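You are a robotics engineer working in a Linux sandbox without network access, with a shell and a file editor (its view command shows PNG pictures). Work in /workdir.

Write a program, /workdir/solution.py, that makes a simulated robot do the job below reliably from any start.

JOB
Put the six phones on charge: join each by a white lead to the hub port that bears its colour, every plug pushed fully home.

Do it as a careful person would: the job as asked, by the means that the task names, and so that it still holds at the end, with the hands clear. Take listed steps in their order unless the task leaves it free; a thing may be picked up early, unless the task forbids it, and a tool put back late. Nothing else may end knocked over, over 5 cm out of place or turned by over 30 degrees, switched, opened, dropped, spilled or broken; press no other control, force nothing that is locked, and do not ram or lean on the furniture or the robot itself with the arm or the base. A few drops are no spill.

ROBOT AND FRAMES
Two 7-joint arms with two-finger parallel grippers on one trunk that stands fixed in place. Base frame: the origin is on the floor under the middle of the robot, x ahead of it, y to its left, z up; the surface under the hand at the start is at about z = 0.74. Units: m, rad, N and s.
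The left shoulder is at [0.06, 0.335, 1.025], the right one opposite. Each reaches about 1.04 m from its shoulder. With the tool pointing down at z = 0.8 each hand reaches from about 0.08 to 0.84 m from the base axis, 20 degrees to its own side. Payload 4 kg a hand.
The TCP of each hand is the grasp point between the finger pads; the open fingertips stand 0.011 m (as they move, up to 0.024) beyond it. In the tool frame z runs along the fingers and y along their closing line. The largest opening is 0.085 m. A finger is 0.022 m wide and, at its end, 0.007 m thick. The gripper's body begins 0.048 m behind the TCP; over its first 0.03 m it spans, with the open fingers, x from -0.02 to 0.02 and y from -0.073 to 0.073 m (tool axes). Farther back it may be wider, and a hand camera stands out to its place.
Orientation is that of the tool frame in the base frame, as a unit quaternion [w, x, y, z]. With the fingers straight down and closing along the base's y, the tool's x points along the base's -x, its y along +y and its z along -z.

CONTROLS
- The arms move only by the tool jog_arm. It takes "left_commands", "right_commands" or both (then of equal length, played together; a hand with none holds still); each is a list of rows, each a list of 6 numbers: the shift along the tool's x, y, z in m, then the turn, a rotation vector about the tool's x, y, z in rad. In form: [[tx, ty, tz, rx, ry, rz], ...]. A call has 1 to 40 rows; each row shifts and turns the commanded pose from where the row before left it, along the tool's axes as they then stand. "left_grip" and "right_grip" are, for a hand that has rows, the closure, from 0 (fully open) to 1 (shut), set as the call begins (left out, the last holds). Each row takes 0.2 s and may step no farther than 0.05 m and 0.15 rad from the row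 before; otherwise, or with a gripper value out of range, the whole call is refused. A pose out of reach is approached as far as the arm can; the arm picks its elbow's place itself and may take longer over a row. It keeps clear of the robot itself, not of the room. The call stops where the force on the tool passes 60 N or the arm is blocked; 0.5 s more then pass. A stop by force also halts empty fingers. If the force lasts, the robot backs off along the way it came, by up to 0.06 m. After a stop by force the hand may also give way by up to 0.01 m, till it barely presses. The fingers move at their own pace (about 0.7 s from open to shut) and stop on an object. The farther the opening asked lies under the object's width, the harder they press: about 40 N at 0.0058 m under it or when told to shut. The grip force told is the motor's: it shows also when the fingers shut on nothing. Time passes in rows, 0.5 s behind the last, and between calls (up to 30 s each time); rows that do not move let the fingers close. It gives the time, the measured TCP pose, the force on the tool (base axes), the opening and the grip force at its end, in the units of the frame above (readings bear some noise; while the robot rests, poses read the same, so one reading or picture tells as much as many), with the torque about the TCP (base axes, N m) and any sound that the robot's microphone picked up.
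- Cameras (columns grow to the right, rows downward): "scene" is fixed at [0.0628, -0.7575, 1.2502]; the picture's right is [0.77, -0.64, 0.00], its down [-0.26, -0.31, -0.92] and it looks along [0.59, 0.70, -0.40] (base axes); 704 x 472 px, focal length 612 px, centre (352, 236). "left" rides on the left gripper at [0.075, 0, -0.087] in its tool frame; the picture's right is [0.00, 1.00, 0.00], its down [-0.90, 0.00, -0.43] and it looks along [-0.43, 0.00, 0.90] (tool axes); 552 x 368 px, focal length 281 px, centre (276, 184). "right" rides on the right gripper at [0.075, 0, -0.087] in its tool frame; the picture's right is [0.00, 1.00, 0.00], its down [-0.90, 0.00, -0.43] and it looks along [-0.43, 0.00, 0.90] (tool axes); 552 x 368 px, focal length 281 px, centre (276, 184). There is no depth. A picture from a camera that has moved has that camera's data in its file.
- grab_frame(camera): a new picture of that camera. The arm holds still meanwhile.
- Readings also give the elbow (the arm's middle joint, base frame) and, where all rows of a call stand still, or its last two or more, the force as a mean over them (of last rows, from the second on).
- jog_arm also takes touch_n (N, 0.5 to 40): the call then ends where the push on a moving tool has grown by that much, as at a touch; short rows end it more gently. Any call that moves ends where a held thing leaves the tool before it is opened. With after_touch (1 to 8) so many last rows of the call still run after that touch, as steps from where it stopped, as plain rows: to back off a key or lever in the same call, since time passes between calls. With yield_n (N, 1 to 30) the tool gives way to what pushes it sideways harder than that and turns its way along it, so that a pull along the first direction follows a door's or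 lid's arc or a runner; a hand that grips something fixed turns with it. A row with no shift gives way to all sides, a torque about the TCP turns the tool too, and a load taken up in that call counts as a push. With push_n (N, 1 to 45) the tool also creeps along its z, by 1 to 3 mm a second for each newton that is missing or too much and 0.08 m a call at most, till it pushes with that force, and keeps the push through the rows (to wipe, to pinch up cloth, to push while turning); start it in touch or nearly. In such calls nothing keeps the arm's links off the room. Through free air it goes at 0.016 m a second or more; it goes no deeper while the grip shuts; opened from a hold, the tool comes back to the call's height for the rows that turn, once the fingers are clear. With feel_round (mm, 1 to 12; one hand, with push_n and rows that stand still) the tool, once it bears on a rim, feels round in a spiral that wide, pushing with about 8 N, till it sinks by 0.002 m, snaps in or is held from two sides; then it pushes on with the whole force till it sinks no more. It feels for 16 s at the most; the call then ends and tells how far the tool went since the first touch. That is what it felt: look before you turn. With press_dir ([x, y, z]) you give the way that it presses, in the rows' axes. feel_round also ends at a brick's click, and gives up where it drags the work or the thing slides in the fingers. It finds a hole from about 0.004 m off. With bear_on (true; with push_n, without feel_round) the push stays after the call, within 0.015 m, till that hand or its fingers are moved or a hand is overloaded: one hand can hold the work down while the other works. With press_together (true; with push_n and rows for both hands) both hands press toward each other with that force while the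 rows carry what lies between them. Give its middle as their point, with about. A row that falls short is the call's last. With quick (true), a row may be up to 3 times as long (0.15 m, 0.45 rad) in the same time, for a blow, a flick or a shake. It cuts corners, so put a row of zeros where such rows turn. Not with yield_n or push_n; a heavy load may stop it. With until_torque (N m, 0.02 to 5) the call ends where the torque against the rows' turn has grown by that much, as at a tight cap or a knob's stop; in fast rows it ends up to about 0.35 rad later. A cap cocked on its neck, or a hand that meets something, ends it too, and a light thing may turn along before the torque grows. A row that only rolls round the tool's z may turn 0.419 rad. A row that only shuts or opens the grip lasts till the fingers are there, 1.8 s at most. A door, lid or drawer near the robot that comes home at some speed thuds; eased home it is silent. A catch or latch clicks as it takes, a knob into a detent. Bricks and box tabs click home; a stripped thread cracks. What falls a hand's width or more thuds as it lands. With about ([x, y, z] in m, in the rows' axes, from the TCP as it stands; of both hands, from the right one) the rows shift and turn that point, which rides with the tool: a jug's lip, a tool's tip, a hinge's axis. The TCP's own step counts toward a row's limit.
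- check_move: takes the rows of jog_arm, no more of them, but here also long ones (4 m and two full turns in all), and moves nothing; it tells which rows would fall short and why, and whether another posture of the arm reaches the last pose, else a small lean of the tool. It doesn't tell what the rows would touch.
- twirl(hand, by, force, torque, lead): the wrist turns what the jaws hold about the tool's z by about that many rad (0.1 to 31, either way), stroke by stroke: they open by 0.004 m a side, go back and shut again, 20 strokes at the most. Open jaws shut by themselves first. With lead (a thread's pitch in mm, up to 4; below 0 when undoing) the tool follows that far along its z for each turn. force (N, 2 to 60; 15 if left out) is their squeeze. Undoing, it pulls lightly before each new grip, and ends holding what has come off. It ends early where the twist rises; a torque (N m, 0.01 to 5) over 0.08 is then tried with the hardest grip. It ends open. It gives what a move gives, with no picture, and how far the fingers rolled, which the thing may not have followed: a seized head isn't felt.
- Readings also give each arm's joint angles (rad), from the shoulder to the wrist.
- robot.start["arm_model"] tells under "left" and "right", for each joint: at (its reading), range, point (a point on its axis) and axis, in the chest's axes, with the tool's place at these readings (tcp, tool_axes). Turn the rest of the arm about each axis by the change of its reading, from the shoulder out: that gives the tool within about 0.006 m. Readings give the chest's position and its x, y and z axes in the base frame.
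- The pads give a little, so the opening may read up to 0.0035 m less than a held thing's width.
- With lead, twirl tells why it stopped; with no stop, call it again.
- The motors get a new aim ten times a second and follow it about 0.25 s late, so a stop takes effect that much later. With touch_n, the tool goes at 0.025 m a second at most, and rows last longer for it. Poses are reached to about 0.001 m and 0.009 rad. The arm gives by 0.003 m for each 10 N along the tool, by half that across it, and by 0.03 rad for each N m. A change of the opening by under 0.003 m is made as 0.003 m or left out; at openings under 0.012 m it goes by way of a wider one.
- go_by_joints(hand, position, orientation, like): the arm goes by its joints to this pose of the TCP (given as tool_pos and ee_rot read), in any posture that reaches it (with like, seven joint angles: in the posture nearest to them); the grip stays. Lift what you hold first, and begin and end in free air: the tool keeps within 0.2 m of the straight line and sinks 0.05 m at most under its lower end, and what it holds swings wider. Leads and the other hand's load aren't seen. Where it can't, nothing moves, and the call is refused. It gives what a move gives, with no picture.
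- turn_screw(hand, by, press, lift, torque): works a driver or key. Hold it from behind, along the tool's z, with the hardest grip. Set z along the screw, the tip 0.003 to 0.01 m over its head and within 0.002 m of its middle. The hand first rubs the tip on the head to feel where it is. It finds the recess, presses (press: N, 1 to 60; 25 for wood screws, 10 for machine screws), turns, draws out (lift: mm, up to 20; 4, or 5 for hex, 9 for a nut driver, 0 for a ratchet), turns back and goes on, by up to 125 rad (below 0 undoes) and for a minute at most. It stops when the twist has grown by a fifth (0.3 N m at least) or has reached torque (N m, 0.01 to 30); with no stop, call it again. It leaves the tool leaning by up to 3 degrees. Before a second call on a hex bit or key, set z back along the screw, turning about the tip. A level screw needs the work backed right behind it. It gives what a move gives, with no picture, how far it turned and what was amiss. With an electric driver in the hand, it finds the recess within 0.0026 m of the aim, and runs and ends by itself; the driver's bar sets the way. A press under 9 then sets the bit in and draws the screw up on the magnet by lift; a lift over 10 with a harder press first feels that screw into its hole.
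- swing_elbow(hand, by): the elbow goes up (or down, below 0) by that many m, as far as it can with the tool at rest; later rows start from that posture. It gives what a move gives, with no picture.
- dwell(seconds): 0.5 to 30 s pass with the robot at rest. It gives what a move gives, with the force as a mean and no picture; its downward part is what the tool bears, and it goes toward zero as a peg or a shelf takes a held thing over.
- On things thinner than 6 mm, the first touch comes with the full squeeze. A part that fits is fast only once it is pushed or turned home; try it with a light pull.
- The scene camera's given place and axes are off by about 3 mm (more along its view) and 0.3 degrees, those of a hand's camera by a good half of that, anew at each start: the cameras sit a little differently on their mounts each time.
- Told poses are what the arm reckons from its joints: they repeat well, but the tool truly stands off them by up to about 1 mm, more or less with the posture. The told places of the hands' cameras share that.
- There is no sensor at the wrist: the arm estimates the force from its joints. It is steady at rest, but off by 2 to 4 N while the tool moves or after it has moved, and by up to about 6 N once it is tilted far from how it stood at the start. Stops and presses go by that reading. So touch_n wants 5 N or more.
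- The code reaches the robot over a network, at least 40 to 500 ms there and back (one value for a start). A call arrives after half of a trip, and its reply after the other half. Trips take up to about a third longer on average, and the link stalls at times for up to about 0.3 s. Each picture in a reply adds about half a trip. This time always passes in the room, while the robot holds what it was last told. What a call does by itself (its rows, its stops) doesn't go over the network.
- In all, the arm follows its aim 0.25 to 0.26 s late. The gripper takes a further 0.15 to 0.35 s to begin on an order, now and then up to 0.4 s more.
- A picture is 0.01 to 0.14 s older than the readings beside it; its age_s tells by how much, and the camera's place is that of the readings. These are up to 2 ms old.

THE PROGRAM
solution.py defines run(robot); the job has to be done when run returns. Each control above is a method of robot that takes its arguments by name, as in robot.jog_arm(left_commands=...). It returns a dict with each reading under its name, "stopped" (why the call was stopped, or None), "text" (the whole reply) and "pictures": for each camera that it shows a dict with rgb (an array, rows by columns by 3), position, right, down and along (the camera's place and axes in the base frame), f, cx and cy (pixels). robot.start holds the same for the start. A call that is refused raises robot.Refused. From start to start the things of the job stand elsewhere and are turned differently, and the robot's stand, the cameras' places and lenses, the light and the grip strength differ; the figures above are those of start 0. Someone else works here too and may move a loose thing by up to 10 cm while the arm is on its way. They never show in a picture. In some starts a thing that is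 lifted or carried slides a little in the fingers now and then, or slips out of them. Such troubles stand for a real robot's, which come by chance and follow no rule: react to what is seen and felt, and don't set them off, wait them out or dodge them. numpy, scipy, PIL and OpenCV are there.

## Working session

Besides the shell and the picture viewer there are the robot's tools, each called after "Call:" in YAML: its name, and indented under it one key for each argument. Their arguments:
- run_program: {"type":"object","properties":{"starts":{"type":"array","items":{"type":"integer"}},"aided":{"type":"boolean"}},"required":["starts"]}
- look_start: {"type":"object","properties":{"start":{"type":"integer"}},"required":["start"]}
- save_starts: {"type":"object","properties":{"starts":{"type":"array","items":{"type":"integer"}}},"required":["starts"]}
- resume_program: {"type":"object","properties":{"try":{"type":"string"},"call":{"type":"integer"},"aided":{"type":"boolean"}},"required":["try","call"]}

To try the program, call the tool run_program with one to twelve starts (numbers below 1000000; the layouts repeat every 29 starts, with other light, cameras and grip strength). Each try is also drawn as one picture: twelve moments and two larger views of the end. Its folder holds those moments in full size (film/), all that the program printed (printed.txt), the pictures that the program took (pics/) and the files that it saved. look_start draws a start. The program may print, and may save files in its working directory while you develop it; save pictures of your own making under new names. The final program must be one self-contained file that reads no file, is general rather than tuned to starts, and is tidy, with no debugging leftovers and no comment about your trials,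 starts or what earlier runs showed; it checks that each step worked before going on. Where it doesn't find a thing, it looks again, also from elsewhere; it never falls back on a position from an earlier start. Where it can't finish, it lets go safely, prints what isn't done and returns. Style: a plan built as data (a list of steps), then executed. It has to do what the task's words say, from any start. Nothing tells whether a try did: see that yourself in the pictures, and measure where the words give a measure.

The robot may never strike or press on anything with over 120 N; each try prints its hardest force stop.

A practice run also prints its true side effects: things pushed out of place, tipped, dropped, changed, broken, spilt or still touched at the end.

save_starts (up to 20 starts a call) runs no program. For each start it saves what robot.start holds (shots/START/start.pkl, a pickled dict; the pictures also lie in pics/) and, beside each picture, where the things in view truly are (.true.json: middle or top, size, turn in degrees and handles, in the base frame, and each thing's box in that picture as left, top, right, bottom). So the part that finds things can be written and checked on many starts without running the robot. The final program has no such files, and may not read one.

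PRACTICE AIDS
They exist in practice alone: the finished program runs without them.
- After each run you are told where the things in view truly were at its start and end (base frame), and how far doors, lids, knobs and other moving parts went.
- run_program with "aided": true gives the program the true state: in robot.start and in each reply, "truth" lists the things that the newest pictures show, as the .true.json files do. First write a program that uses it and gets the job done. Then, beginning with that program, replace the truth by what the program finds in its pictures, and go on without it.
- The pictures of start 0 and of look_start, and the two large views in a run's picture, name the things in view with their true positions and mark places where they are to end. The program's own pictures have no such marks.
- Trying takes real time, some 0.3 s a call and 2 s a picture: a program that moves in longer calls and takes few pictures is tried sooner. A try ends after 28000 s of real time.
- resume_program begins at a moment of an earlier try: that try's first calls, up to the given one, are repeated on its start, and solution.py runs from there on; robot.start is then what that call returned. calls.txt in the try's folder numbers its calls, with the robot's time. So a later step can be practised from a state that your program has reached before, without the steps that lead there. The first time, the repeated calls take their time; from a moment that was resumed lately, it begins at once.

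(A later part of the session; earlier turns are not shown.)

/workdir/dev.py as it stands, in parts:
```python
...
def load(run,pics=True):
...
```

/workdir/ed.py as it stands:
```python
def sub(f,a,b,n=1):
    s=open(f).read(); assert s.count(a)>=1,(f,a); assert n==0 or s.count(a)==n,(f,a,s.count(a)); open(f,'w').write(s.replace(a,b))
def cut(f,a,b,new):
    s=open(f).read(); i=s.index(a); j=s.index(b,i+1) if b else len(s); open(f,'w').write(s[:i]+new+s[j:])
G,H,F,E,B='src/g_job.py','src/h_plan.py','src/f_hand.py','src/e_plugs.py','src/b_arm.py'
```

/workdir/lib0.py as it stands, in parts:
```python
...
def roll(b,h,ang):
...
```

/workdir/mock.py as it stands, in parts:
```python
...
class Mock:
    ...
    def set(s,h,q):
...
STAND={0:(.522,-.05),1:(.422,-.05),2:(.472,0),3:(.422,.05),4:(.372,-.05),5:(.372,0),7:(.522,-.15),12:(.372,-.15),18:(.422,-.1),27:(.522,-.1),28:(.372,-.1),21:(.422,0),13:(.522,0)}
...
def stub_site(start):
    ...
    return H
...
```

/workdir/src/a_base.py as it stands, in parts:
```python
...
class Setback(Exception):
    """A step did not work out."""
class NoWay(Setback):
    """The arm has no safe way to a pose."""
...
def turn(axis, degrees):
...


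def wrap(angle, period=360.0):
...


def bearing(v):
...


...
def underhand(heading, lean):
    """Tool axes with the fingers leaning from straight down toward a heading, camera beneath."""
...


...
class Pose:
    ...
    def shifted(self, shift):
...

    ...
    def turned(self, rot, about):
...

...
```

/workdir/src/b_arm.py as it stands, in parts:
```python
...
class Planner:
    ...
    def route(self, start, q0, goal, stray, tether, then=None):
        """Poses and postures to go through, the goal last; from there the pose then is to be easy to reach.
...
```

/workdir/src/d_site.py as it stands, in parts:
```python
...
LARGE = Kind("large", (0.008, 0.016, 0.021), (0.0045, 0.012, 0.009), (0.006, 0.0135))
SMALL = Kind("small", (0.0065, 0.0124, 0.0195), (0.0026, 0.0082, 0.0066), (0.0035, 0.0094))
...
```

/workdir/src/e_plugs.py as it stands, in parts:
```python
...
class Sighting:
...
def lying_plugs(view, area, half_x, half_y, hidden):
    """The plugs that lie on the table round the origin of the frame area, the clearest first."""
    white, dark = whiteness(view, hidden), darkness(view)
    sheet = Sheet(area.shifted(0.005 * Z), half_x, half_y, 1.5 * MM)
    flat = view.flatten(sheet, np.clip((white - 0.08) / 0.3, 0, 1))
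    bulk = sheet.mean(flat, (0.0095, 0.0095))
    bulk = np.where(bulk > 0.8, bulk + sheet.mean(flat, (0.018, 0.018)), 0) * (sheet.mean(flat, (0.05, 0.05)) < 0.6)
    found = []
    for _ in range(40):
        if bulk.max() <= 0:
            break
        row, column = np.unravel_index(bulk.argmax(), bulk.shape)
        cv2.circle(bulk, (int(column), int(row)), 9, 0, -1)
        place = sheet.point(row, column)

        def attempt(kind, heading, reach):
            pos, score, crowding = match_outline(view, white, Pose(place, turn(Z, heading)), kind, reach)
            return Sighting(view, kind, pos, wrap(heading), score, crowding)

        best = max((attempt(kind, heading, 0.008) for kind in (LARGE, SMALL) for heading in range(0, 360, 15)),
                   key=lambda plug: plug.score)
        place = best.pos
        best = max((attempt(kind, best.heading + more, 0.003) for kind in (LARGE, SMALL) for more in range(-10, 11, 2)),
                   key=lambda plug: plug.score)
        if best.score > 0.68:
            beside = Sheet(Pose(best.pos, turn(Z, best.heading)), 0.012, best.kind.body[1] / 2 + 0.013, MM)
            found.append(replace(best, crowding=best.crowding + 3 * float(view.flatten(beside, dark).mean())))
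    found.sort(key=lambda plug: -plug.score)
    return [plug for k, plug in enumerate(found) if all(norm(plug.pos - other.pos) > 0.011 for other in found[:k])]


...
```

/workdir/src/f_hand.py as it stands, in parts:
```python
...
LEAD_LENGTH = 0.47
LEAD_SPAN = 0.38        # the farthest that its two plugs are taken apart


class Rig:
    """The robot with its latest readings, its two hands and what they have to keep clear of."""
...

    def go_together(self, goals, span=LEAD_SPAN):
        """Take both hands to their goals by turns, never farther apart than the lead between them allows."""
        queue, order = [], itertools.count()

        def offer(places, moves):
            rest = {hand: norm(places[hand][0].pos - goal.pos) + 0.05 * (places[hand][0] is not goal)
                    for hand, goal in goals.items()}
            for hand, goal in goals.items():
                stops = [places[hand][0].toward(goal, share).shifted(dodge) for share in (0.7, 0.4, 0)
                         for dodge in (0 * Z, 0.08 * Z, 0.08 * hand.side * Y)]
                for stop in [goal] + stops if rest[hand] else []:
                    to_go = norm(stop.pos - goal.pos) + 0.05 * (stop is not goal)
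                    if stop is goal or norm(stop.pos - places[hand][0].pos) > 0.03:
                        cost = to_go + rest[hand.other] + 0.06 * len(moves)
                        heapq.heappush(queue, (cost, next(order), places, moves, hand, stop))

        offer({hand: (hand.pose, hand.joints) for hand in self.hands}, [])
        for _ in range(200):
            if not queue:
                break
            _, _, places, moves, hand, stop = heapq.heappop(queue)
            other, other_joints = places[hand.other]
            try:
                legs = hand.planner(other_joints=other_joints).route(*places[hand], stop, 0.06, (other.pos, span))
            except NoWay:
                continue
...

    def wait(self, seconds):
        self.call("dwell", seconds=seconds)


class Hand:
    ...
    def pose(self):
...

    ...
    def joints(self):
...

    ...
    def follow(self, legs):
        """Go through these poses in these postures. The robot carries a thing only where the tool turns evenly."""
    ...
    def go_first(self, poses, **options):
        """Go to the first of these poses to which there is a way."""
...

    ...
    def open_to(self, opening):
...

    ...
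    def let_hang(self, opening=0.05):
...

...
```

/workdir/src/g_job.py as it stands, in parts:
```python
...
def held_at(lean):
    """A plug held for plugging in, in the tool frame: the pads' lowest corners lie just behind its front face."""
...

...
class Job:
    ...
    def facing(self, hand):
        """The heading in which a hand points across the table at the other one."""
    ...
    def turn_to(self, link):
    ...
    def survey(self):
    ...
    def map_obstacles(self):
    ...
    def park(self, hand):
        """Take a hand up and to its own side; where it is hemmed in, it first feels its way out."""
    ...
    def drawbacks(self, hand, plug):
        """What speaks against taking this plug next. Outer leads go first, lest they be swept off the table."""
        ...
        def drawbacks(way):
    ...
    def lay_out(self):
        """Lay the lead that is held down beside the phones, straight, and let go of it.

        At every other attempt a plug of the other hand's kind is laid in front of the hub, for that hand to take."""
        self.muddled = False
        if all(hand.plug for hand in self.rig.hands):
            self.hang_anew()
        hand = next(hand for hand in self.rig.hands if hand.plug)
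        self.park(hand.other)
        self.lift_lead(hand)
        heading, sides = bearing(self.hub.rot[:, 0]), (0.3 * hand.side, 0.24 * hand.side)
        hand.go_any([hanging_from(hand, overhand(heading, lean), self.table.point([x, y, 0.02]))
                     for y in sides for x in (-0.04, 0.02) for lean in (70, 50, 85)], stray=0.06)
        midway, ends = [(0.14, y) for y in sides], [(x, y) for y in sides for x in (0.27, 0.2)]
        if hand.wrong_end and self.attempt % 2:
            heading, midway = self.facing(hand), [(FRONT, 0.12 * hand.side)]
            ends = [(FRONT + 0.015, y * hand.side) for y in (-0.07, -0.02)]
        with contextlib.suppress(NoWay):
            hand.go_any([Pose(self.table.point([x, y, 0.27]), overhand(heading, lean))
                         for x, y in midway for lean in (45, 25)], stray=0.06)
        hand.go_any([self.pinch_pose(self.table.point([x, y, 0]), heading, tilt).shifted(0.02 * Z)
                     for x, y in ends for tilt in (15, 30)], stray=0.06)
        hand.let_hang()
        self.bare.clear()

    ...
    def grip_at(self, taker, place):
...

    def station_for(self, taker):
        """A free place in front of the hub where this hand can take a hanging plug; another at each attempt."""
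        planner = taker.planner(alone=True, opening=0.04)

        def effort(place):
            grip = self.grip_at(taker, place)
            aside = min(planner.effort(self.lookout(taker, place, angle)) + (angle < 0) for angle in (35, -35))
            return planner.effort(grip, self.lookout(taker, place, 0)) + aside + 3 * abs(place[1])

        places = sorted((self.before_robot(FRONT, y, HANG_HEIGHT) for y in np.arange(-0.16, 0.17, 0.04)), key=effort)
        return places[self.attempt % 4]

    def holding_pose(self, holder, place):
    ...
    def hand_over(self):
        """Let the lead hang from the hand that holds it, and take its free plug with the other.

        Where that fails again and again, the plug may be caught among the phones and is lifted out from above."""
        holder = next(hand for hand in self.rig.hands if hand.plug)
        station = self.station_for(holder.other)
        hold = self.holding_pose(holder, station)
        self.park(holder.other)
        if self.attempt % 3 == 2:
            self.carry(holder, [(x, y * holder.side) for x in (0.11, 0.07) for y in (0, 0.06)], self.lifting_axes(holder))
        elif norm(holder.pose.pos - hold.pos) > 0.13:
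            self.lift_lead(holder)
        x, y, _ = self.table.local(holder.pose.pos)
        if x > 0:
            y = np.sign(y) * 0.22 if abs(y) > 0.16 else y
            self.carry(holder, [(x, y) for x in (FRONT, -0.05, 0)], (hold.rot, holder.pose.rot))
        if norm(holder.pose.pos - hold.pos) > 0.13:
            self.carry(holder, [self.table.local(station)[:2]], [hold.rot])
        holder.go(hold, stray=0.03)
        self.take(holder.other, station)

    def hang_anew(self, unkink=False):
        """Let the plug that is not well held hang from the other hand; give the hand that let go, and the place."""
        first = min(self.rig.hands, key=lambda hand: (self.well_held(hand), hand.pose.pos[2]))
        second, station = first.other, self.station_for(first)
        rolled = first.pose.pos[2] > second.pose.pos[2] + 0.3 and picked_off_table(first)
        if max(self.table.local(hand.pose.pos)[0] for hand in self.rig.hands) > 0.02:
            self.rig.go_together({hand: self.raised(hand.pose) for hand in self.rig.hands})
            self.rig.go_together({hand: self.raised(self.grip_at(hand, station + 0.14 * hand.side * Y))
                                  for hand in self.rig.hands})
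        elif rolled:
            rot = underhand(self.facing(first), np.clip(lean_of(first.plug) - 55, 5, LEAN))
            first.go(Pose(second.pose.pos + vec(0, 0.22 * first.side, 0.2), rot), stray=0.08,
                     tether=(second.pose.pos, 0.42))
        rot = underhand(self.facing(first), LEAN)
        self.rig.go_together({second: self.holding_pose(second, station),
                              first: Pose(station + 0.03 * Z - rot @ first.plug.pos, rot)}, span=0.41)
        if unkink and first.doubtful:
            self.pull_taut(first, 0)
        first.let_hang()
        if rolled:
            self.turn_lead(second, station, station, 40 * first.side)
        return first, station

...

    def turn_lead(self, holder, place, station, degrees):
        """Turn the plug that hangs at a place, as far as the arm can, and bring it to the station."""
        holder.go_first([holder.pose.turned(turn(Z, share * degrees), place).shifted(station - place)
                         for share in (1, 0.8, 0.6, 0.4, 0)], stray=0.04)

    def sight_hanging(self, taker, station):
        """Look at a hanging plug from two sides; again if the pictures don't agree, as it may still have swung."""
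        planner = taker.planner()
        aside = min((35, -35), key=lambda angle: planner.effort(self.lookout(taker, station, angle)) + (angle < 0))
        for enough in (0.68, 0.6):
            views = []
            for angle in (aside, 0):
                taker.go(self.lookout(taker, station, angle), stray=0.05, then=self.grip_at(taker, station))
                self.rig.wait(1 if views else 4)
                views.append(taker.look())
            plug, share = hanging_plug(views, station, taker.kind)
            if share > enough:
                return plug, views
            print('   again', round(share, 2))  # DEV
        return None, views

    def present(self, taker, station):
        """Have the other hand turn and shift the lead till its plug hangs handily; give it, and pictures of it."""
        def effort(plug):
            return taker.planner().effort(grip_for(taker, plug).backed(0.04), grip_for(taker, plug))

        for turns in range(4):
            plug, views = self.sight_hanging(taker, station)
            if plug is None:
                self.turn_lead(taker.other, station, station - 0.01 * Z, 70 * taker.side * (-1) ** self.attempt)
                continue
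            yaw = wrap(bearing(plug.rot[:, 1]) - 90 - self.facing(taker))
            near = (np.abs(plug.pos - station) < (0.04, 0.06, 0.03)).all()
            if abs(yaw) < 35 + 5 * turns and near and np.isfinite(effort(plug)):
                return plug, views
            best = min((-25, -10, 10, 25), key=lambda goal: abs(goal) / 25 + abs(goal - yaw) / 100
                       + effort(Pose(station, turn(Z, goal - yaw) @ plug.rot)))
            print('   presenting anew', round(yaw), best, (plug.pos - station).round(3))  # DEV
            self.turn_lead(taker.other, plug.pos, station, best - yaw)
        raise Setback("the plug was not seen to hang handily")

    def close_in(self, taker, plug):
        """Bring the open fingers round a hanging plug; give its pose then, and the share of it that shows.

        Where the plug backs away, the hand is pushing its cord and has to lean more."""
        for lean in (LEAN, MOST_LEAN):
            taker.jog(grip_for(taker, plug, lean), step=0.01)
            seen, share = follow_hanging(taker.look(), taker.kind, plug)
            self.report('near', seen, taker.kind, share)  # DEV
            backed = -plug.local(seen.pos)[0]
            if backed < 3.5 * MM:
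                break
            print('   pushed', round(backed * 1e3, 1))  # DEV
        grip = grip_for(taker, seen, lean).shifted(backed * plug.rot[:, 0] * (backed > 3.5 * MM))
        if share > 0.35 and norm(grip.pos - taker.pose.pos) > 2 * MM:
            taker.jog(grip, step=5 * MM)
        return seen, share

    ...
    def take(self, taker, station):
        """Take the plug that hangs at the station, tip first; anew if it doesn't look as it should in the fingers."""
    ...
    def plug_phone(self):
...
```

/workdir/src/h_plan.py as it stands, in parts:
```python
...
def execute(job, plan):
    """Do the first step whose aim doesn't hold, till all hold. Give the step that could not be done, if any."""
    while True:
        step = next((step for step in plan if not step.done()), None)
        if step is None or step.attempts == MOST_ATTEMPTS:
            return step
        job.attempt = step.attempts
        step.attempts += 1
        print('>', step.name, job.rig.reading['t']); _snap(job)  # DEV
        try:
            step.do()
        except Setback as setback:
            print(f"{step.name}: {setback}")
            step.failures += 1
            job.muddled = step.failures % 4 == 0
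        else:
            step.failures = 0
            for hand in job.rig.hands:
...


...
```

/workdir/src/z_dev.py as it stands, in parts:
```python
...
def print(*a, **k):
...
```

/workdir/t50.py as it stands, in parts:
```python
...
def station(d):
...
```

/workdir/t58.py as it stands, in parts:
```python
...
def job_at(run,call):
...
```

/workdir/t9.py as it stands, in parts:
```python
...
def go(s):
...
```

```bash
cd /workdir && export OMP_NUM_THREADS=1 OPENBLAS_NUM_THREADS=1 && cp -r src src_old7 && cat > p4.py <<'EOF'
from ed import *
cut(F,'    def go_together(self','        queue, order = []','''    def go_together(self, goals, spans=(EASY_SPAN, LEAD_SPAN)):
        """Take both hands to their goals by turns, within the first of these distances that leaves them a way."""
        for span in spans:
            moves = self._turns(goals, span)
            if moves:
                for hand, legs in moves:
                    hand.follow(legs)
                return
        raise NoWay("the hands are in each other's way")

    def _turns(self, goals, span):
        """Moves of one hand at a time that keep the hands within span of each other; None if none are found."""
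''')
cut(F,'        for _ in range(200):','    def wait(self','''        for _ in range(40):
            if not queue:
                break
            _, _, places, moves, hand, stop = heapq.heappop(queue)
            other, other_joints = places[hand.other]
            planner = hand.planner(other_joints=other_joints)
            try:
                legs = planner.route(*places[hand], stop, 0.06, (other.pos, span))
            except NoWay:
                continue
            places, moves = {**places, hand: legs[-1]}, moves + [(hand, legs)]
            if all(places[hand][0] is goal for hand, goal in goals.items()):
                STATS.append((span, _, len(moves)))  # DEV
                return moves
            offer(places, moves)
        STATS.append((span, _, None))  # DEV
        return None

''')
sub(F,'''LEAD_SPAN = 0.38        # the farthest that its two plugs are taken apart
''','''LEAD_SPAN = 0.38        # the farthest that its two plugs are taken apart
EASY_SPAN = 0.325       # leaves slack for a cord that runs round a hand
STATS = []  # DEV
''')
sub(G,"rot)}, span=0.41)","rot)}, spans=[0.41])")
sub(G,'''        if all(hand.plug for hand in self.rig.hands):
            self.hang_anew()
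''','''        if all(hand.plug for hand in self.rig.hands):
            try:
                self.hang_anew()
            except NoWay:
                min(self.rig.hands, key=lambda hand: hand.pose.pos[2]).let_hang()
''')
cut(G,'    def turn_lead(self','    def sight_hanging','''    def turn_lead(self, holder, place, station, *angles):
        """Bring the plug that hangs at a place to the station, turned by one of these angles or as far as can be.

        The tether keeps the wrist from going the long way round, which it could not undo with both plugs held."""
        holder.go_first([holder.pose.turned(turn(Z, share * degrees), place).shifted(station - place)
                         for share in (1, 0.8, 0.6, 0.4, 0) for degrees in angles], stray=0.04, tether=(station, 1))

''')
cut(G,'        for turns in range(4):\n            plug, views = self.sight','        raise Setback("the plug was not seen','''        def best_turn(plug, yaw, flip):
            """The best angle to turn the plug by, with its drawbacks. Its two flat faces are alike."""
            angles = {goal: wrap(goal - yaw + flip) for goal in (-25, -10, 10, 25)}
            return min((abs(goal) / 25 + abs(angle) / 100
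                        + effort(Pose(station, turn(Z, angle) @ plug.rot @ turn(Z, flip))), angle)
                       for goal, angle in angles.items())

        for turns in range(4):
            plug, views = self.sight_hanging(taker, station)
            if plug is None:
                way = taker.side * (-1) ** self.attempt
                self.turn_lead(taker.other, station, station - 0.01 * Z, 70 * way, -110 * way)
                continue
            yaw = wrap(bearing(plug.rot[:, 1]) - 90 - self.facing(taker))
            near = (np.abs(plug.pos - station) < (0.04, 0.06, 0.03)).all()
            if abs(yaw) < 35 + 5 * turns and near and np.isfinite(effort(plug)):
                return plug, views
            angles = [angle for _, angle in sorted(best_turn(plug, yaw, flip) for flip in (0, 180))]
            print('   presenting anew', round(yaw), np.round(angles), (plug.pos - station).round(3))  # DEV
            self.turn_lead(taker.other, plug.pos, station, *angles)
''')
EOF
python3 p4.py && grep -n "presenting anew" runs/033_*/dbg.txt runs/029_*/dbg.txt | cut -c6-120 | head -60
```

```text
033_start116/dbg.txt:252:[804]    presenting anew -48 10 [-0.018  0.     0.015]
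033_start117/dbg.txt:230:[808]    presenting anew -63 10 [-0.008  0.002  0.015]
033_start117/dbg.txt:306:[1066]    presenting anew -36 -25 [ 0.013 -0.007  0.009]
033_start118/dbg.txt:15:[68]    presenting anew -47 -10 [ 0.011 -0.008  0.01 ]
033_start118/dbg.txt:63:[221]    presenting anew -43 -10 [ 0.011 -0.008  0.006]
033_start119/dbg.txt:101:[371]    presenting anew -44 -10 [ 0.009 -0.008  0.006]
033_start119/dbg.txt:240:[843]    presenting anew 40 25 [0.003 0.001 0.013]
033_start120/dbg.txt:101:[367]    presenting anew -58 -10 [ 0.012 -0.007  0.007]
033_start120/dbg.txt:192:[674]    presenting anew 41 10 [0.009 0.    0.012]
033_start120/dbg.txt:238:[827]    presenting anew 53 10 [-0.011  0.031  0.018]
033_start121/dbg.txt:16:[73]    presenting anew -38 -25 [ 0.008 -0.005  0.006]
033_start121/dbg.txt:114:[410]    presenting anew -62 -10 [-0.005 -0.025  0.015]
033_start121/dbg.txt:206:[730]    presenting anew -41 25 [-0.001  0.006  0.013]
033_start123/dbg.txt:15:[65]    presenting anew -38 -10 [ 0.007 -0.004  0.007]
033_start123/dbg.txt:63:[215]    presenting anew 71 -25 [-0.018 -0.007  0.017]
033_start124/dbg.txt:61:[227]    presenting anew -44 -10 [ 0.01  -0.006  0.007]
033_start124/dbg.txt:64:[234]    presenting anew -42 -10 [ 0.01  -0.008  0.006]
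033_start124/dbg.txt:67:[241]    presenting anew 61 -10 [-0.017  0.005 -0.007]
033_start124/dbg.txt:161:[555]    presenting anew 43 10 [ 0.011 -0.001  0.012]
033_start125/dbg.txt:100:[377]    presenting anew -53 -10 [ 0.012 -0.008  0.007]
033_start125/dbg.txt:240:[842]    presenting anew 42 10 [0.009 0.001 0.01 ]
033_start126/dbg.txt:60:[236]    presenting anew -50 -10 [0.025 0.005 0.009]
033_start126/dbg.txt:106:[404]    presenting anew -37 -10 [ 0.004 -0.011  0.011]
029_start14/dbg.txt:15:[70]    presenting anew 76 25 [-0.004 -0.01   0.014]
029_start14/dbg.txt:64:[223]    presenting anew -50 -10 [ 0.012 -0.007  0.007]
029_start14/dbg.txt:150:[485]    presenting anew -57 -25 [0.032 0.    0.035]
029_start14/dbg.txt:160:[511]    presenting anew -57 -25 [0.025 0.004 0.035]
029_start14/dbg.txt:170:[542]    presenting anew -56 -25 [0.026 0.005 0.033]
029_start14/dbg.txt:180:[570]    presenting anew -62 -25 [0.024 0.008 0.016]
029_start14/dbg.txt:190:[596]    presenting anew -62 -25 [0.024 0.009 0.015]
029_start14/dbg.txt:200:[623]    presenting anew -62 -25 [0.024 0.009 0.016]
029_start14/dbg.txt:210:[654]    presenting anew -62 -25 [0.027 0.01  0.016]
029_start14/dbg.txt:220:[681]    presenting anew -62 -25 [0.027 0.01  0.016]
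029_start14/dbg.txt:230:[707]    presenting anew -64 -25 [0.024 0.009 0.013]
029_start14/dbg.txt:240:[734]    presenting anew -65 -10 [0.025 0.009 0.014]
029_start21/dbg.txt:25:[98]    presenting anew -45 -10 [ 0.008 -0.007  0.007]
029_start21/dbg.txt:72:[253]    presenting anew -36 -10 [0.021 0.003 0.005]
029_start21/dbg.txt:168:[568]    presenting anew 57 10 [0.011 0.    0.015]
029_start22/dbg.txt:285:[962]    presenting anew 33 10 [ 0.017 -0.015  0.012]
029_start23/dbg.txt:97:[308]    presenting anew -41 10 [-0.006  0.011  0.001]
029_start23/dbg.txt:106:[341]    presenting anew -67 -10 [ 0.006 -0.001  0.007]
029_start23/dbg.txt:109:[348]    presenting anew -49 -10 [ 0.004  0.003 -0.002]
029_start24/dbg.txt:15:[75]    presenting anew -63 -10 [-0.009 -0.021  0.017]
029_start24/dbg.txt:63:[226]    presenting anew -46 -10 [ 0.011 -0.005  0.006]
029_start24/dbg.txt:110:[378]    presenting anew -46 -10 [ 0.011 -0.005  0.006]
029_start24/dbg.txt:262:[896]    presenting anew -1 10 [0.012 0.    0.018]
029_start24/dbg.txt:275:[944]    presenting anew 75 -10 [-0.021  0.016  0.027]
029_start25/dbg.txt:16:[90]    presenting anew -60 -25 [ 0.011 -0.007  0.006]
029_start25/dbg.txt:114:[406]    presenting anew 75 25 [-0.017 -0.012  0.003]
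029_start26/dbg.txt:102:[360]    presenting anew 84 -10 [ 0.039 -0.003  0.008]
029_start26/dbg.txt:146:[500]    presenting anew 55 -10 [ 0.067 -0.056 -0.051]
029_start26/dbg.txt:275:[979]    presenting anew -43 10 [ 0.002 -0.006  0.01 ]
029_start27/dbg.txt:196:[617]    presenting anew 39 10 [ 0.005 -0.009  0.01 ]
029_start28/dbg.txt:101:[377]    presenting anew -44 -10 [ 0.008 -0.005  0.002]
029_start28/dbg.txt:201:[714]    presenting anew 34 10 [ 0.019 -0.009  0.01 ]
029_start32/dbg.txt:243:[831]    presenting anew 40 25 [0.001 0.    0.023]
029_start34/dbg.txt:15:[74]    presenting anew -40 -25 [ 0.007 -0.01   0.007]
029_start34/dbg.txt:162:[560]    presenting anew -35 10 [0.002 0.006 0.013]
029_start34/dbg.txt:305:[1093]    presenting anew 2 10 [ 0.064 -0.006 -0.004]
029_start34/dbg.txt:309:[1106]    presenting anew 73 -10 [-0.054  0.015  0.007]
```

```bash
cd /workdir && export OMP_NUM_THREADS=1 OPENBLAS_NUM_THREADS=1 && cat > p5.py <<'EOF'
from ed import *
old=open('src_old7/g_job.py').read()
i=old.index('    def present(self');j=old.index('    def close_in(self')
cut(G,'    def present(self','    def close_in(self',old[i:j])
cut(G,'    def turn_lead(self','    def sight_hanging','''    def turn_lead(self, holder, place, station, degrees):
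        """Turn the plug that hangs at a place, as far as the arm can, and bring it to the station.

        Half a turn less does as well. The wrist must not wind up, since it has to turn back with both plugs held."""
        wound = wrap(bearing(holder.pose.rot[:, 1]) - bearing(self.holding_pose(holder, station).rot[:, 1]))
        turns = sorted((abs(whole) * (1 - 0.7 * share), share * whole)
                       for whole in (degrees, wrap(degrees + 180)) for share in (1, 0.8, 0.6, 0.4, 0))
        holder.go_first([holder.pose.turned(turn(Z, angle), place).shifted(station - place)
                         for _, angle in turns if not angle or abs(wound + angle) < 115],
                        stray=0.04, tether=(station, 2 * LEAD_LENGTH))

''')
EOF
python3 p5.py && cat > t67.py <<'EOF'
# mock: the holder turned by various angles before the retake, then plug_phone
import sys
from t9 import *
def case(a):
    start,port,angles=a;t=time.time()
    H=stub_site(start);r=Mock(start);j=Job(r);L,R=j.rig.hands
    dev.hanging_plug=lambda v,near,k:(Pose(near,underhand(j.facing(L if k is LARGE else R),0)),1)
    dev.follow_plug=lambda v,k,last,f:(last,1);dev.refit_hanging=lambda v,k,last:(last,1)
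    Job.report=lambda *a:None;Job.plug_in=lambda *a:None;dev.print=lambda *a,**k:None
    j.survey()
    for l in j.links[:port]: l.plugged={LARGE,SMALL}
    j.map_obstacles();j.turn_to(j.links[port]);taker=L if port<3 else R;h=taker.other
    try:
        j.park(taker);st=j.station_for(taker);h.open_to(0);h.held_width=h.opening;h.plug=held_at(35);h.go(j.holding_pose(h,st))
        for d in angles: j.turn_lead(h,st,st,d)
        w=round(wrap(bearing(h.pose.rot[:,1])-bearing(j.holding_pose(h,st).rot[:,1])));q7=h.joints[6].round(1)
        j.take(taker,st);STATS.clear();t=time.time();t0=r.t;j.plug_phone();res='ok'
    except Setback as e: res=str(e)
    builtins.print(a,w,q7,res,[(s,i,m) for s,i,m in STATS],'cpu',round(time.time()-t),'t',round(r.t-t0),flush=True)
if __name__=='__main__':
    rng=np.random.default_rng(int(sys.argv[1]));A=[(),(-96,),(96,),(70,70,70),(-70,-70,-70),(-60,),(50,60),(40,)]
    C=[(int(rng.choice(list(STAND))),k%6,A[int(rng.integers(len(A)))]) for k in range(int(sys.argv[2]))]
    with Pool(2) as P: P.map(case,C,1)
EOF
timeout 560 python3 t67.py 0 42 2>&1 | tail -50
```

```text
(21, 0, (-60,)) -60 -2.8 ok [(0.325, 18, 2), (0.325, 54, 4), (0.325, 15, 2)] cpu 2 t 43
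(4, 2, ()) 0 -1.9 ok [(0.325, 18, 2), (0.325, 18, 2), (0.325, 15, 2)] cpu 0 t 31
(0, 3, ()) 0 -2.1 ok [(0.325, 18, 2), (0.325, 18, 2), (0.325, 16, 2)] cpu 0 t 31
(7, 1, (96,)) -67 -3.0 ok [(0.325, 18, 2), (0.325, 18, 2), (0.325, 16, 2)] cpu 0 t 36
(18, 5, (40,)) 40 -2.6 ok [(0.325, 18, 2), (0.325, 18, 2), (0.325, 16, 2)] cpu 0 t 31
(2, 4, (50, 60)) 86 -2.9 ok [(0.325, 18, 2), (0.325, 18, 2), (0.325, 15, 2)] cpu 0 t 35
(7, 0, (-70, -70, -70)) -60 -3.0 ok [(0.325, 18, 2), (0.325, 18, 2), (0.325, 15, 2)] cpu 0 t 35
(13, 1, (-60,)) -60 -3.0 ok [(0.325, 18, 2), (0.325, 36, 3), (0.325, 16, 2)] cpu 0 t 41
(12, 3, (40,)) 40 -2.7 ok [(0.325, 18, 2), (0.325, 18, 2), (0.325, 16, 2)] cpu 0 t 35
(18, 2, (-70, -70, -70)) -30 -2.4 ok [(0.325, 18, 2), (0.325, 18, 2), (0.325, 15, 2)] cpu 0 t 32
(18, 5, ()) 0 -2.0 ok [(0.325, 18, 2), (0.325, 18, 2), (0.325, 16, 2)] cpu 0 t 30
(5, 0, (50, 60)) 110 -0.3 ok [(0.325, 18, 2), (0.325, 54, 4), (0.325, 15, 2)] cpu 2 t 42
(12, 1, ()) 0 -2.2 ok [(0.325, 18, 2), (0.325, 18, 2), (0.325, 16, 2)] cpu 0 t 32
(27, 2, (-60,)) -60 -3.0 ok [(0.325, 18, 2), (0.325, 36, 3), (0.325, 15, 2)] cpu 0 t 38
(3, 4, (50, 60)) 86 -3.0 ok [(0.325, 18, 2), (0.325, 18, 2), (0.325, 15, 2)] cpu 0 t 37
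(21, 3, (-96,)) 84 -3.0 ok [(0.325, 18, 2), (0.325, 18, 2), (0.325, 16, 2)] cpu 0 t 32
(1, 4, (50, 60)) 86 -3.0 ok [(0.325, 18, 2), (0.325, 18, 2), (0.325, 15, 2)] cpu 0 t 32
(1, 0, (96,)) -84 -3.0 ok [(0.325, 18, 2), (0.325, 18, 2), (0.325, 15, 2)] cpu 0 t 46
(0, 5, (-70, -70, -70)) 62 -2.9 ok [(0.325, 18, 2), (0.325, 18, 2), (0.325, 16, 2)] cpu 0 t 34
(5, 2, ()) 0 -1.9 ok [(0.325, 18, 2), (0.325, 18, 2), (0.325, 15, 2)] cpu 0 t 34
(0, 3, ()) 0 -2.1 ok [(0.325, 18, 2), (0.325, 18, 2), (0.325, 16, 2)] cpu 0 t 31
(0, 4, (-60,)) -24 -1.7 ok [(0.325, 18, 2), (0.325, 18, 2), (0.325, 15, 2)] cpu 0 t 30
(7, 5, (-60,)) -24 -1.7 ok [(0.325, 18, 2), (0.325, 18, 2), (0.325, 16, 2)] cpu 0 t 28
(7, 1, (70, 70, 70)) -62 -2.9 ok [(0.325, 18, 2), (0.325, 18, 2), (0.325, 16, 2)] cpu 0 t 32
(3, 0, (-70, -70, -70)) -30 -2.4 ok [(0.325, 18, 2), (0.325, 54, 4), (0.325, 15, 2)] cpu 2 t 47
(5, 2, (40,)) 40 -1.3 ok [(0.325, 18, 2), (0.325, 18, 2), (0.325, 15, 2)] cpu 0 t 34
(28, 3, (40,)) 40 -2.7 ok [(0.325, 18, 2), (0.325, 18, 2), (0.325, 16, 2)] cpu 0 t 36
(4, 4, (-60,)) -60 -1.0 ok [(0.325, 18, 2), (0.325, 18, 2), (0.325, 15, 2)] cpu 0 t 28
(13, 5, (-60,)) -24 -1.7 ok [(0.325, 18, 2), (0.325, 18, 2), (0.325, 16, 2)] cpu 0 t 29
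(28, 0, (-60,)) -60 -2.9 ok [(0.325, 18, 2), (0.325, 18, 2), (0.325, 15, 2)] cpu 0 t 35
(27, 1, (70, 70, 70)) -62 -2.9 ok [(0.325, 18, 2), (0.325, 18, 2), (0.325, 16, 2)] cpu 0 t 34
(21, 2, (-96,)) 84 -0.6 ok [(0.325, 18, 2), (0.325, 18, 2), (0.325, 15, 2)] cpu 0 t 32
(12, 3, (-60,)) -60 -1.0 ok [(0.325, 18, 2), (0.325, 18, 2), (0.325, 16, 2)] cpu 0 t 30
(28, 4, (-70, -70, -70)) -30 -1.5 ok [(0.325, 18, 2), (0.325, 18, 2), (0.325, 15, 2)] cpu 0 t 27
(4, 5, (96,)) -84 -0.6 ok [(0.325, 18, 2), (0.325, 18, 2), (0.325, 16, 2)] cpu 0 t 30
(27, 1, (70, 70, 70)) -62 -2.9 ok [(0.325, 18, 2), (0.325, 18, 2), (0.325, 16, 2)] cpu 0 t 34
(5, 0, (70, 70, 70)) 30 -1.5 ok [(0.325, 18, 2), (0.325, 54, 4), (0.325, 15, 2)] cpu 2 t 42
(27, 1, (40,)) 24 -1.7 ok [(0.325, 18, 2), (0.325, 18, 2), (0.325, 16, 2)] cpu 0 t 31
(0, 2, (40,)) 24 -1.7 ok [(0.325, 18, 2), (0.325, 18, 2), (0.325, 15, 2)] cpu 0 t 31
(18, 4, (-70, -70, -70)) -30 -1.4 ok [(0.325, 18, 2), (0.325, 18, 2), (0.325, 15, 2)] cpu 0 t 27
(3, 5, (96,)) -84 -0.6 ok [(0.325, 18, 2), (0.325, 18, 2), (0.325, 16, 2)] cpu 0 t 29
(7, 3, (96,)) 58 -2.9 ok [(0.325, 18, 2), (0.325, 18, 2), (0.325, 16, 2)] cpu 0 t 33
```

```bash
cd /workdir && export OMP_NUM_THREADS=1 OPENBLAS_NUM_THREADS=1 && python3 - <<'EOF'
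from ed import *
sub(F,"        for _ in range(40):\n            if not queue","        for _ in range(40):\n            _n = _  # DEV\n            if not queue")
sub(F,"STATS.append((span, _, len(moves)))","STATS.append((span, _n, len(moves)))")
sub(F,"STATS.append((span, _, None))","STATS.append((span, _n, None))")
EOF
cat > t68.py <<'EOF'
from t58 import *
import re,t58
from multiprocessing import Pool
def one(run):
    L=load('runs/'+run,False)
    for x in L:
        if not isinstance(x[2],str): x[2].pop('pictures',None);x[2].pop('truth',None)
    t58.load=lambda *a:L
    Job.report=lambda *a:None;Job.plug_in=lambda *a:None;dev.print=lambda *a,**k:None
    seen=set();out=[];prev={}
    for l in open(f'runs/{run}/dbg.txt'):
        m=re.match(r'\[(\d+)\] > port \d: (hold both|plug it into the phone)',l)
        if not m or m[1] in seen: continue
        seen.add(m[1]);j=job_at(run,int(m[1]));STATS.clear();t=time.time();res=''
        try: j.hang_anew() if m[2][0]=='h' else j.plug_phone()
        except Setback as e: res=str(e)
        if res or time.time()-t>4 or any(s[1]>12 or s[2] is None for s in STATS): builtins.print(run,m[1],m[2][:4],res,STATS,round(time.time()-t),flush=True)
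    builtins.print(run,'done',len(seen),flush=True)
if __name__=='__main__':
    with Pool(2) as P: P.map(one,[r[5:] for p in sys.argv[1:] for r in sorted(glob.glob('runs/'+p))],1)
EOF
timeout 570 python3 t68.py '033_*' '029_start25' 2>&1 | tail -60
```

```text
033_start116 done 12
033_start117 1041 hold  [(0.41, 20, 5)] 0
033_start117 done 12
033_start118 done 12
033_start120 800 hold the hands are in each other's way [(0.41, 39, None)] 9
033_start120 done 12
033_start119 815 hold the hands are in each other's way [(0.41, 39, None)] 12
033_start121 852 hold  [(0.41, 20, 5)] 0
033_start121 done 13
033_start119 819 hold the hands are in each other's way [(0.41, 39, None)] 12
033_start119 done 13
033_start122 done 12
033_start124 done 12
033_start125 done 12
033_start126 done 12
033_start127 done 12
029_start25 381 hold the hands are in each other's way [(0.41, 39, None)] 13
029_start25 384 hold the hands are in each other's way [(0.41, 39, None)] 13
033_start123 230 plug the hands are in each other's way [(0.325, 39, None), (0.38, 39, None)] 134
033_start123 done 4
029_start25 421 plug the hands are in each other's way [(0.325, 39, None), (0.38, 39, None)] 122
029_start25 done 7
```

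```bash
cd /workdir && export OMP_NUM_THREADS=1 OPENBLAS_NUM_THREADS=1 && cat > t69.py <<'EOF'
from t58 import *
Job.report=lambda *a:None;dev.print=lambda *a,**k:None
_gt=Rig.go_together
def gt(s,goals,**k):
    for h,g in goals.items(): builtins.print('  ',h.name,h.pose.pos,h.pose.rot[:,2].round(1),h.joints.round(1),'->',g.pos,g.rot[:,2].round(1),round(h.planner(True).effort(g),1))
    return _gt(s,goals,**k)
Rig.go_together=gt
for run,c in (('033_start120',800),('033_start119',815),('029_start25',381),('033_start121',852)):
    for att in range(4):
        j=job_at(run,c);j.attempt=att;STATS.clear();t=time.time();res='ok'
        if att==1: Rig.go_together=_gt
        if att==0: Rig.go_together=gt
        try: j.hang_anew()
        except Setback as e: res=str(e)
        builtins.print(run,c,att,res,STATS,round(time.time()-t),j.station_for(j.rig.right).round(2),j.station_for(j.rig.left).round(2),flush=True)
EOF
timeout 500 python3 t69.py; python3 t43.py 033_start120 800 812 | grep -v "^ " | cut -c1-170
```

```text
   left [ 0.2944 -0.1519  0.8383] [-0.4 -0.6 -0.7] [ 0.9  0.8  0.3  1.8 -1.3  1.1 -1.4] -> [0.2711 0.1991 1.2339] [ 0.  -0.1 -1. ] 0.9
   right [ 0.2944 -0.3719  1.0383] [-0.   0.6 -0.8] [ 0.2  0.2  1.1  2.  -0.5  1.6 -0.5] -> [0.2713 0.1571 0.852 ] [-0.   0.6 -0.8] 0.7
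033_start120 800 0 the hands are in each other's way [(0.41, 39, None)] 10 [0.27 0.16 0.8 ] [ 0.27 -0.16  0.8 ]
033_start120 800 1 the hands are in each other's way [(0.41, 39, None)] 7 [0.27 0.12 0.8 ] [ 0.27 -0.12  0.8 ]
033_start120 800 2 ok [(0.41, 8, 3)] 1 [0.27 0.08 0.8 ] [ 0.27 -0.08  0.8 ]
033_start120 800 3 ok [(0.41, 6, 3)] 0 [0.27 0.04 0.8 ] [ 0.27 -0.04  0.8 ]
   left [ 0.3098 -0.1581  0.8271] [ 0.4 -0.7 -0.6] [-1.6 -0.9 -2.4  2.3 -2.8  1.  -0.5] -> [0.3226 0.2004 1.2362] [ 0.  -0.1 -1. ] 0.9
   right [ 0.3098 -0.3781  1.0271] [-0.   0.6 -0.8] [ 0.   0.2  0.9  2.  -0.5  1.6 -0.5] -> [0.3227 0.1587 0.8517] [-0.   0.6 -0.8] 0.3
033_start119 815 0 the hands are in each other's way [(0.41, 39, None)] 12 [0.32 0.16 0.8 ] [ 0.32 -0.16  0.8 ]
033_start119 815 1 the hands are in each other's way [(0.41, 39, None)] 9 [0.32 0.12 0.8 ] [ 0.32 -0.12  0.8 ]
033_start119 815 2 ok [(0.41, 39, 4)] 7 [0.32 0.08 0.8 ] [ 0.32 -0.08  0.8 ]
033_start119 815 3 ok [(0.41, 6, 3)] 1 [0.32 0.04 0.8 ] [ 0.32 -0.04  0.8 ]
   right [0.2908 0.1643 0.8403] [-0.5  0.5 -0.7] [ 0.9  0.9  0.2  1.6 -1.   1.2 -1.5] -> [ 0.2714 -0.1987  1.2334] [-0.   0.1 -1. ] 0.9
   left [0.2908 0.3843 1.0403] [ 0.  -0.6 -0.8] [ 0.1  0.2  1.   2.  -0.5  1.6 -0.5] -> [ 0.2712 -0.1559  0.8512] [ 0.  -0.6 -0.8] 0.7
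029_start25 381 0 the hands are in each other's way [(0.41, 39, None)] 14 [0.27 0.16 0.8 ] [ 0.27 -0.16  0.8 ]
029_start25 381 1 the hands are in each other's way [(0.41, 39, None)] 16 [0.27 0.12 0.8 ] [ 0.27 -0.12  0.8 ]
029_start25 381 2 the hands are in each other's way [(0.41, 39, None)] 16 [0.27 0.08 0.8 ] [ 0.27 -0.08  0.8 ]
029_start25 381 3 ok [(0.41, 6, 3)] 0 [0.27 0.04 0.8 ] [ 0.27 -0.04  0.8 ]
   left [ 0.2805 -0.1601  0.8302] [-0.1 -0.6 -0.8] [ 1.3  0.7  0.6  2.1 -1.7  0.8 -1.1] -> [0.2729 0.1994 1.2364] [ 0.  -0.1 -1. ] 0.9
   right [ 0.2805 -0.3801  1.0302] [-0.   0.3 -0.9] [-0.6 -0.   0.   2.  -0.3  1.4 -0.9] -> [0.2733 0.1525 0.8541] [-0.   0.6 -0.8] 0.7
033_start121 852 0 ok [(0.41, 20, 5)] 0 [0.27 0.16 0.8 ] [ 0.27 -0.16  0.8 ]
033_start121 852 1 ok [(0.41, 12, 4)] 0 [0.27 0.12 0.8 ] [ 0.27 -0.12  0.8 ]
033_start121 852 2 ok [(0.41, 12, 4)] 0 [0.27 0.08 0.8 ] [ 0.27 -0.08  0.8 ]
033_start121 852 3 ok [(0.41, 6, 3)] 0 [0.27 0.04 0.8 ] [ 0.27 -0.04  0.8 ]
800 grab_frame {'camera': 'left'}
801 go_by_joints {'hand': 'right', 'position': [0.322, -0.221, 1.192], 'like': [0.505, -0.166, 0.935, 1.928, -0.8, 1.649, 0.972]}
802 go_by_joints {'hand': 'right', 'position': [0.329, -0.296, 1.106], 'like': [0.342, -0.007, 1.004, 1.958, -0.643, 1.626, 0.221]}
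803 go_by_joints {'hand': 'right', 'position': [0.294, -0.372, 1.038], 'like': [0.18, 0.153, 1.072, 1.989, -0.487, 1.603, -0.531]}
804 go_by_joints {'hand': 'right', 'position': [0.309, -0.28, 1.024], 'like': [0.023, 0.045, 0.552, 2.118, -0.577, 1.39, -0.798]}
805 go_by_joints {'hand': 'right', 'position': [0.286, -0.187, 1.013], 'like': [-0.142, -0.071, 0.015, 2.245, -0.664, 1.171, -1.08]}
806 go_by_joints {'hand': 'right', 'position': [0.278, -0.002, 0.988], 'like': [0.607, 0.061, 0.009, 2.214, -0.854, 0.683, -1.534]}
807 go_by_joints {'hand': 'left', 'position': [0.294, -0.072, 0.838], 'like': [0.741, 0.773, 0.302, 1.923, -1.218, 1.14, -1.241]}
808 go_by_joints {'hand': 'left', 'position': [0.291, -0.027, 0.864], 'like': [0.383, 0.755, 0.005, 1.983, -1.084, 1.111, -1.166]}
809 go_by_joints {'hand': 'left', 'position': [0.287, 0.018, 0.901], 'like': [0.252, 0.69, 0.005, 2.036, -1.008, 1.22, -1.11]}
810 go_by_joints {'hand': 'left', 'position': [0.283, 0.064, 0.956], 'like': [0.155, 0.498, 0.006, 2.065, -0.878, 1.295, -1.195]}
811 go_by_joints {'hand': 'left', 'position': [0.279, 0.109, 1.033], 'like': [0.117, 0.195, 0.008, 2.0, -0.693, 1.402, -1.431]}
812 go_by_joints {'hand': 'left', 'position': [0.275, 0.154, 1.128], 'like': [0.197, -0.077, 0.013, 1.773, -0.442, 1.575, -1.747]}
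```

```bash
cd /workdir && export OMP_NUM_THREADS=1 OPENBLAS_NUM_THREADS=1 && cat > p6.py <<'EOF'
from ed import *
sub(G,'''    def station_for(self, taker):
        """A free place in front of the hub where this hand can take a hanging plug; another at each attempt."""
''','''    def stations_for(self, taker):
        """Free places in front of the hub where this hand can take a hanging plug; another first at each attempt."""
''')
sub(G,"        return places[self.attempt % 4]\n","        return np.roll(places[:4], -self.attempt, 0)\n")
sub(G,"station = self.station_for(holder.other)","station = self.stations_for(holder.other)[0]")
sub(G,"second, station = first.other, self.station_for(first)","second, stations = first.other, self.stations_for(first)")
sub(G,"self.grip_at(hand, station + 0.14 * hand.side * Y))\n                                  for hand in self.rig.hands})\n        elif rolled","self.grip_at(hand, stations[0] + 0.14 * hand.side * Y))\n                                  for hand in self.rig.hands})\n        elif rolled")
cut(G,"        self.rig.go_together({second: self.holding_pose","        if unkink and","""        for station in stations:
            with contextlib.suppress(NoWay):
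                self.rig.go_together({second: self.holding_pose(second, station),
                                      first: Pose(station + 0.03 * Z - rot @ first.plug.pos, rot)}, spans=[0.41])
                break
        else:
            raise NoWay("the hands have no way to let the lead hang")
""")
sub(H,"        try:\n            step.do()\n","        try:\n            if step.failures:\n                job.rig.wait(0.5)\n            step.do()\n")
for f in ('t9.py','t67.py','t69.py'):
    s=open(f).read();import re
    open(f,'w').write(re.sub(r'j\.station_for\(([^()]*)\)',r'j.stations_for(\1)[0]',s))
EOF
python3 p6.py && cat > t70.py <<'EOF'
from t58 import *
Job.report=lambda *a:None;dev.print=lambda *a,**k:None
for run,c in (('033_start120',800),('029_start25',381)):
    j=job_at(run,c);STATS.clear();t=time.time();h,st=j.hang_anew();builtins.print(run,st,STATS,round(time.time()-t),flush=True)
for run,c in (('033_start123',230),):
    j=job_at(run,c);STATS.clear();t=time.time();j.lay_out();builtins.print(run,'laid out',STATS,round(time.time()-t),[h.plug is None for h in j.rig.hands],flush=True)
EOF
(timeout 500 python3 t70.py > o2.txt 2>&1 &) ; timeout 500 python3 t9.py > o1.txt 2>&1; cat o1.txt o2.txt
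```

```text
0 (0.522, -0.05) (np.float64(1276.9876102511153), 406) 34
1 (0.422, -0.05) (np.float64(1504.4501407628247), 468) 45
2 (0.472, 0) (np.float64(1490.737026373172), 470) 45
3 (0.422, 0.05) (np.float64(1597.1294109865064), 482) 55
4 (0.372, -0.05) (np.float64(1632.6599278787833), 496) 59
  drag [0.22 0.1  0.  ] [array([0.05, 0.  , 0.  ])]
5 (0.372, 0) (np.float64(1720.8051582741346), 521) 74
7 (0.522, -0.15) (np.float64(1347.7456949203238), 430) 47
12 (0.372, -0.15) (np.float64(1563.359250795909), 474) 47
18 (0.422, -0.1) (np.float64(1500.7003246916356), 459) 47
27 (0.522, -0.1) (np.float64(1365.7178843510346), 424) 37
28 (0.372, -0.1) (np.float64(1580.0787291884078), 487) 54
21 (0.422, 0) (np.float64(1559.5109598846316), 470) 49
13 (0.522, 0) (np.float64(1324.0637489914022), 420) 37
033_start120 [0.2714 0.0806 0.7996] [(0.41, 39, None), (0.41, 39, None), (0.41, 8, 3)] 25
029_start25 [ 0.271  -0.0395  0.7973] [(0.41, 39, None), (0.41, 39, None), (0.41, 39, None), (0.41, 6, 3)] 70
```

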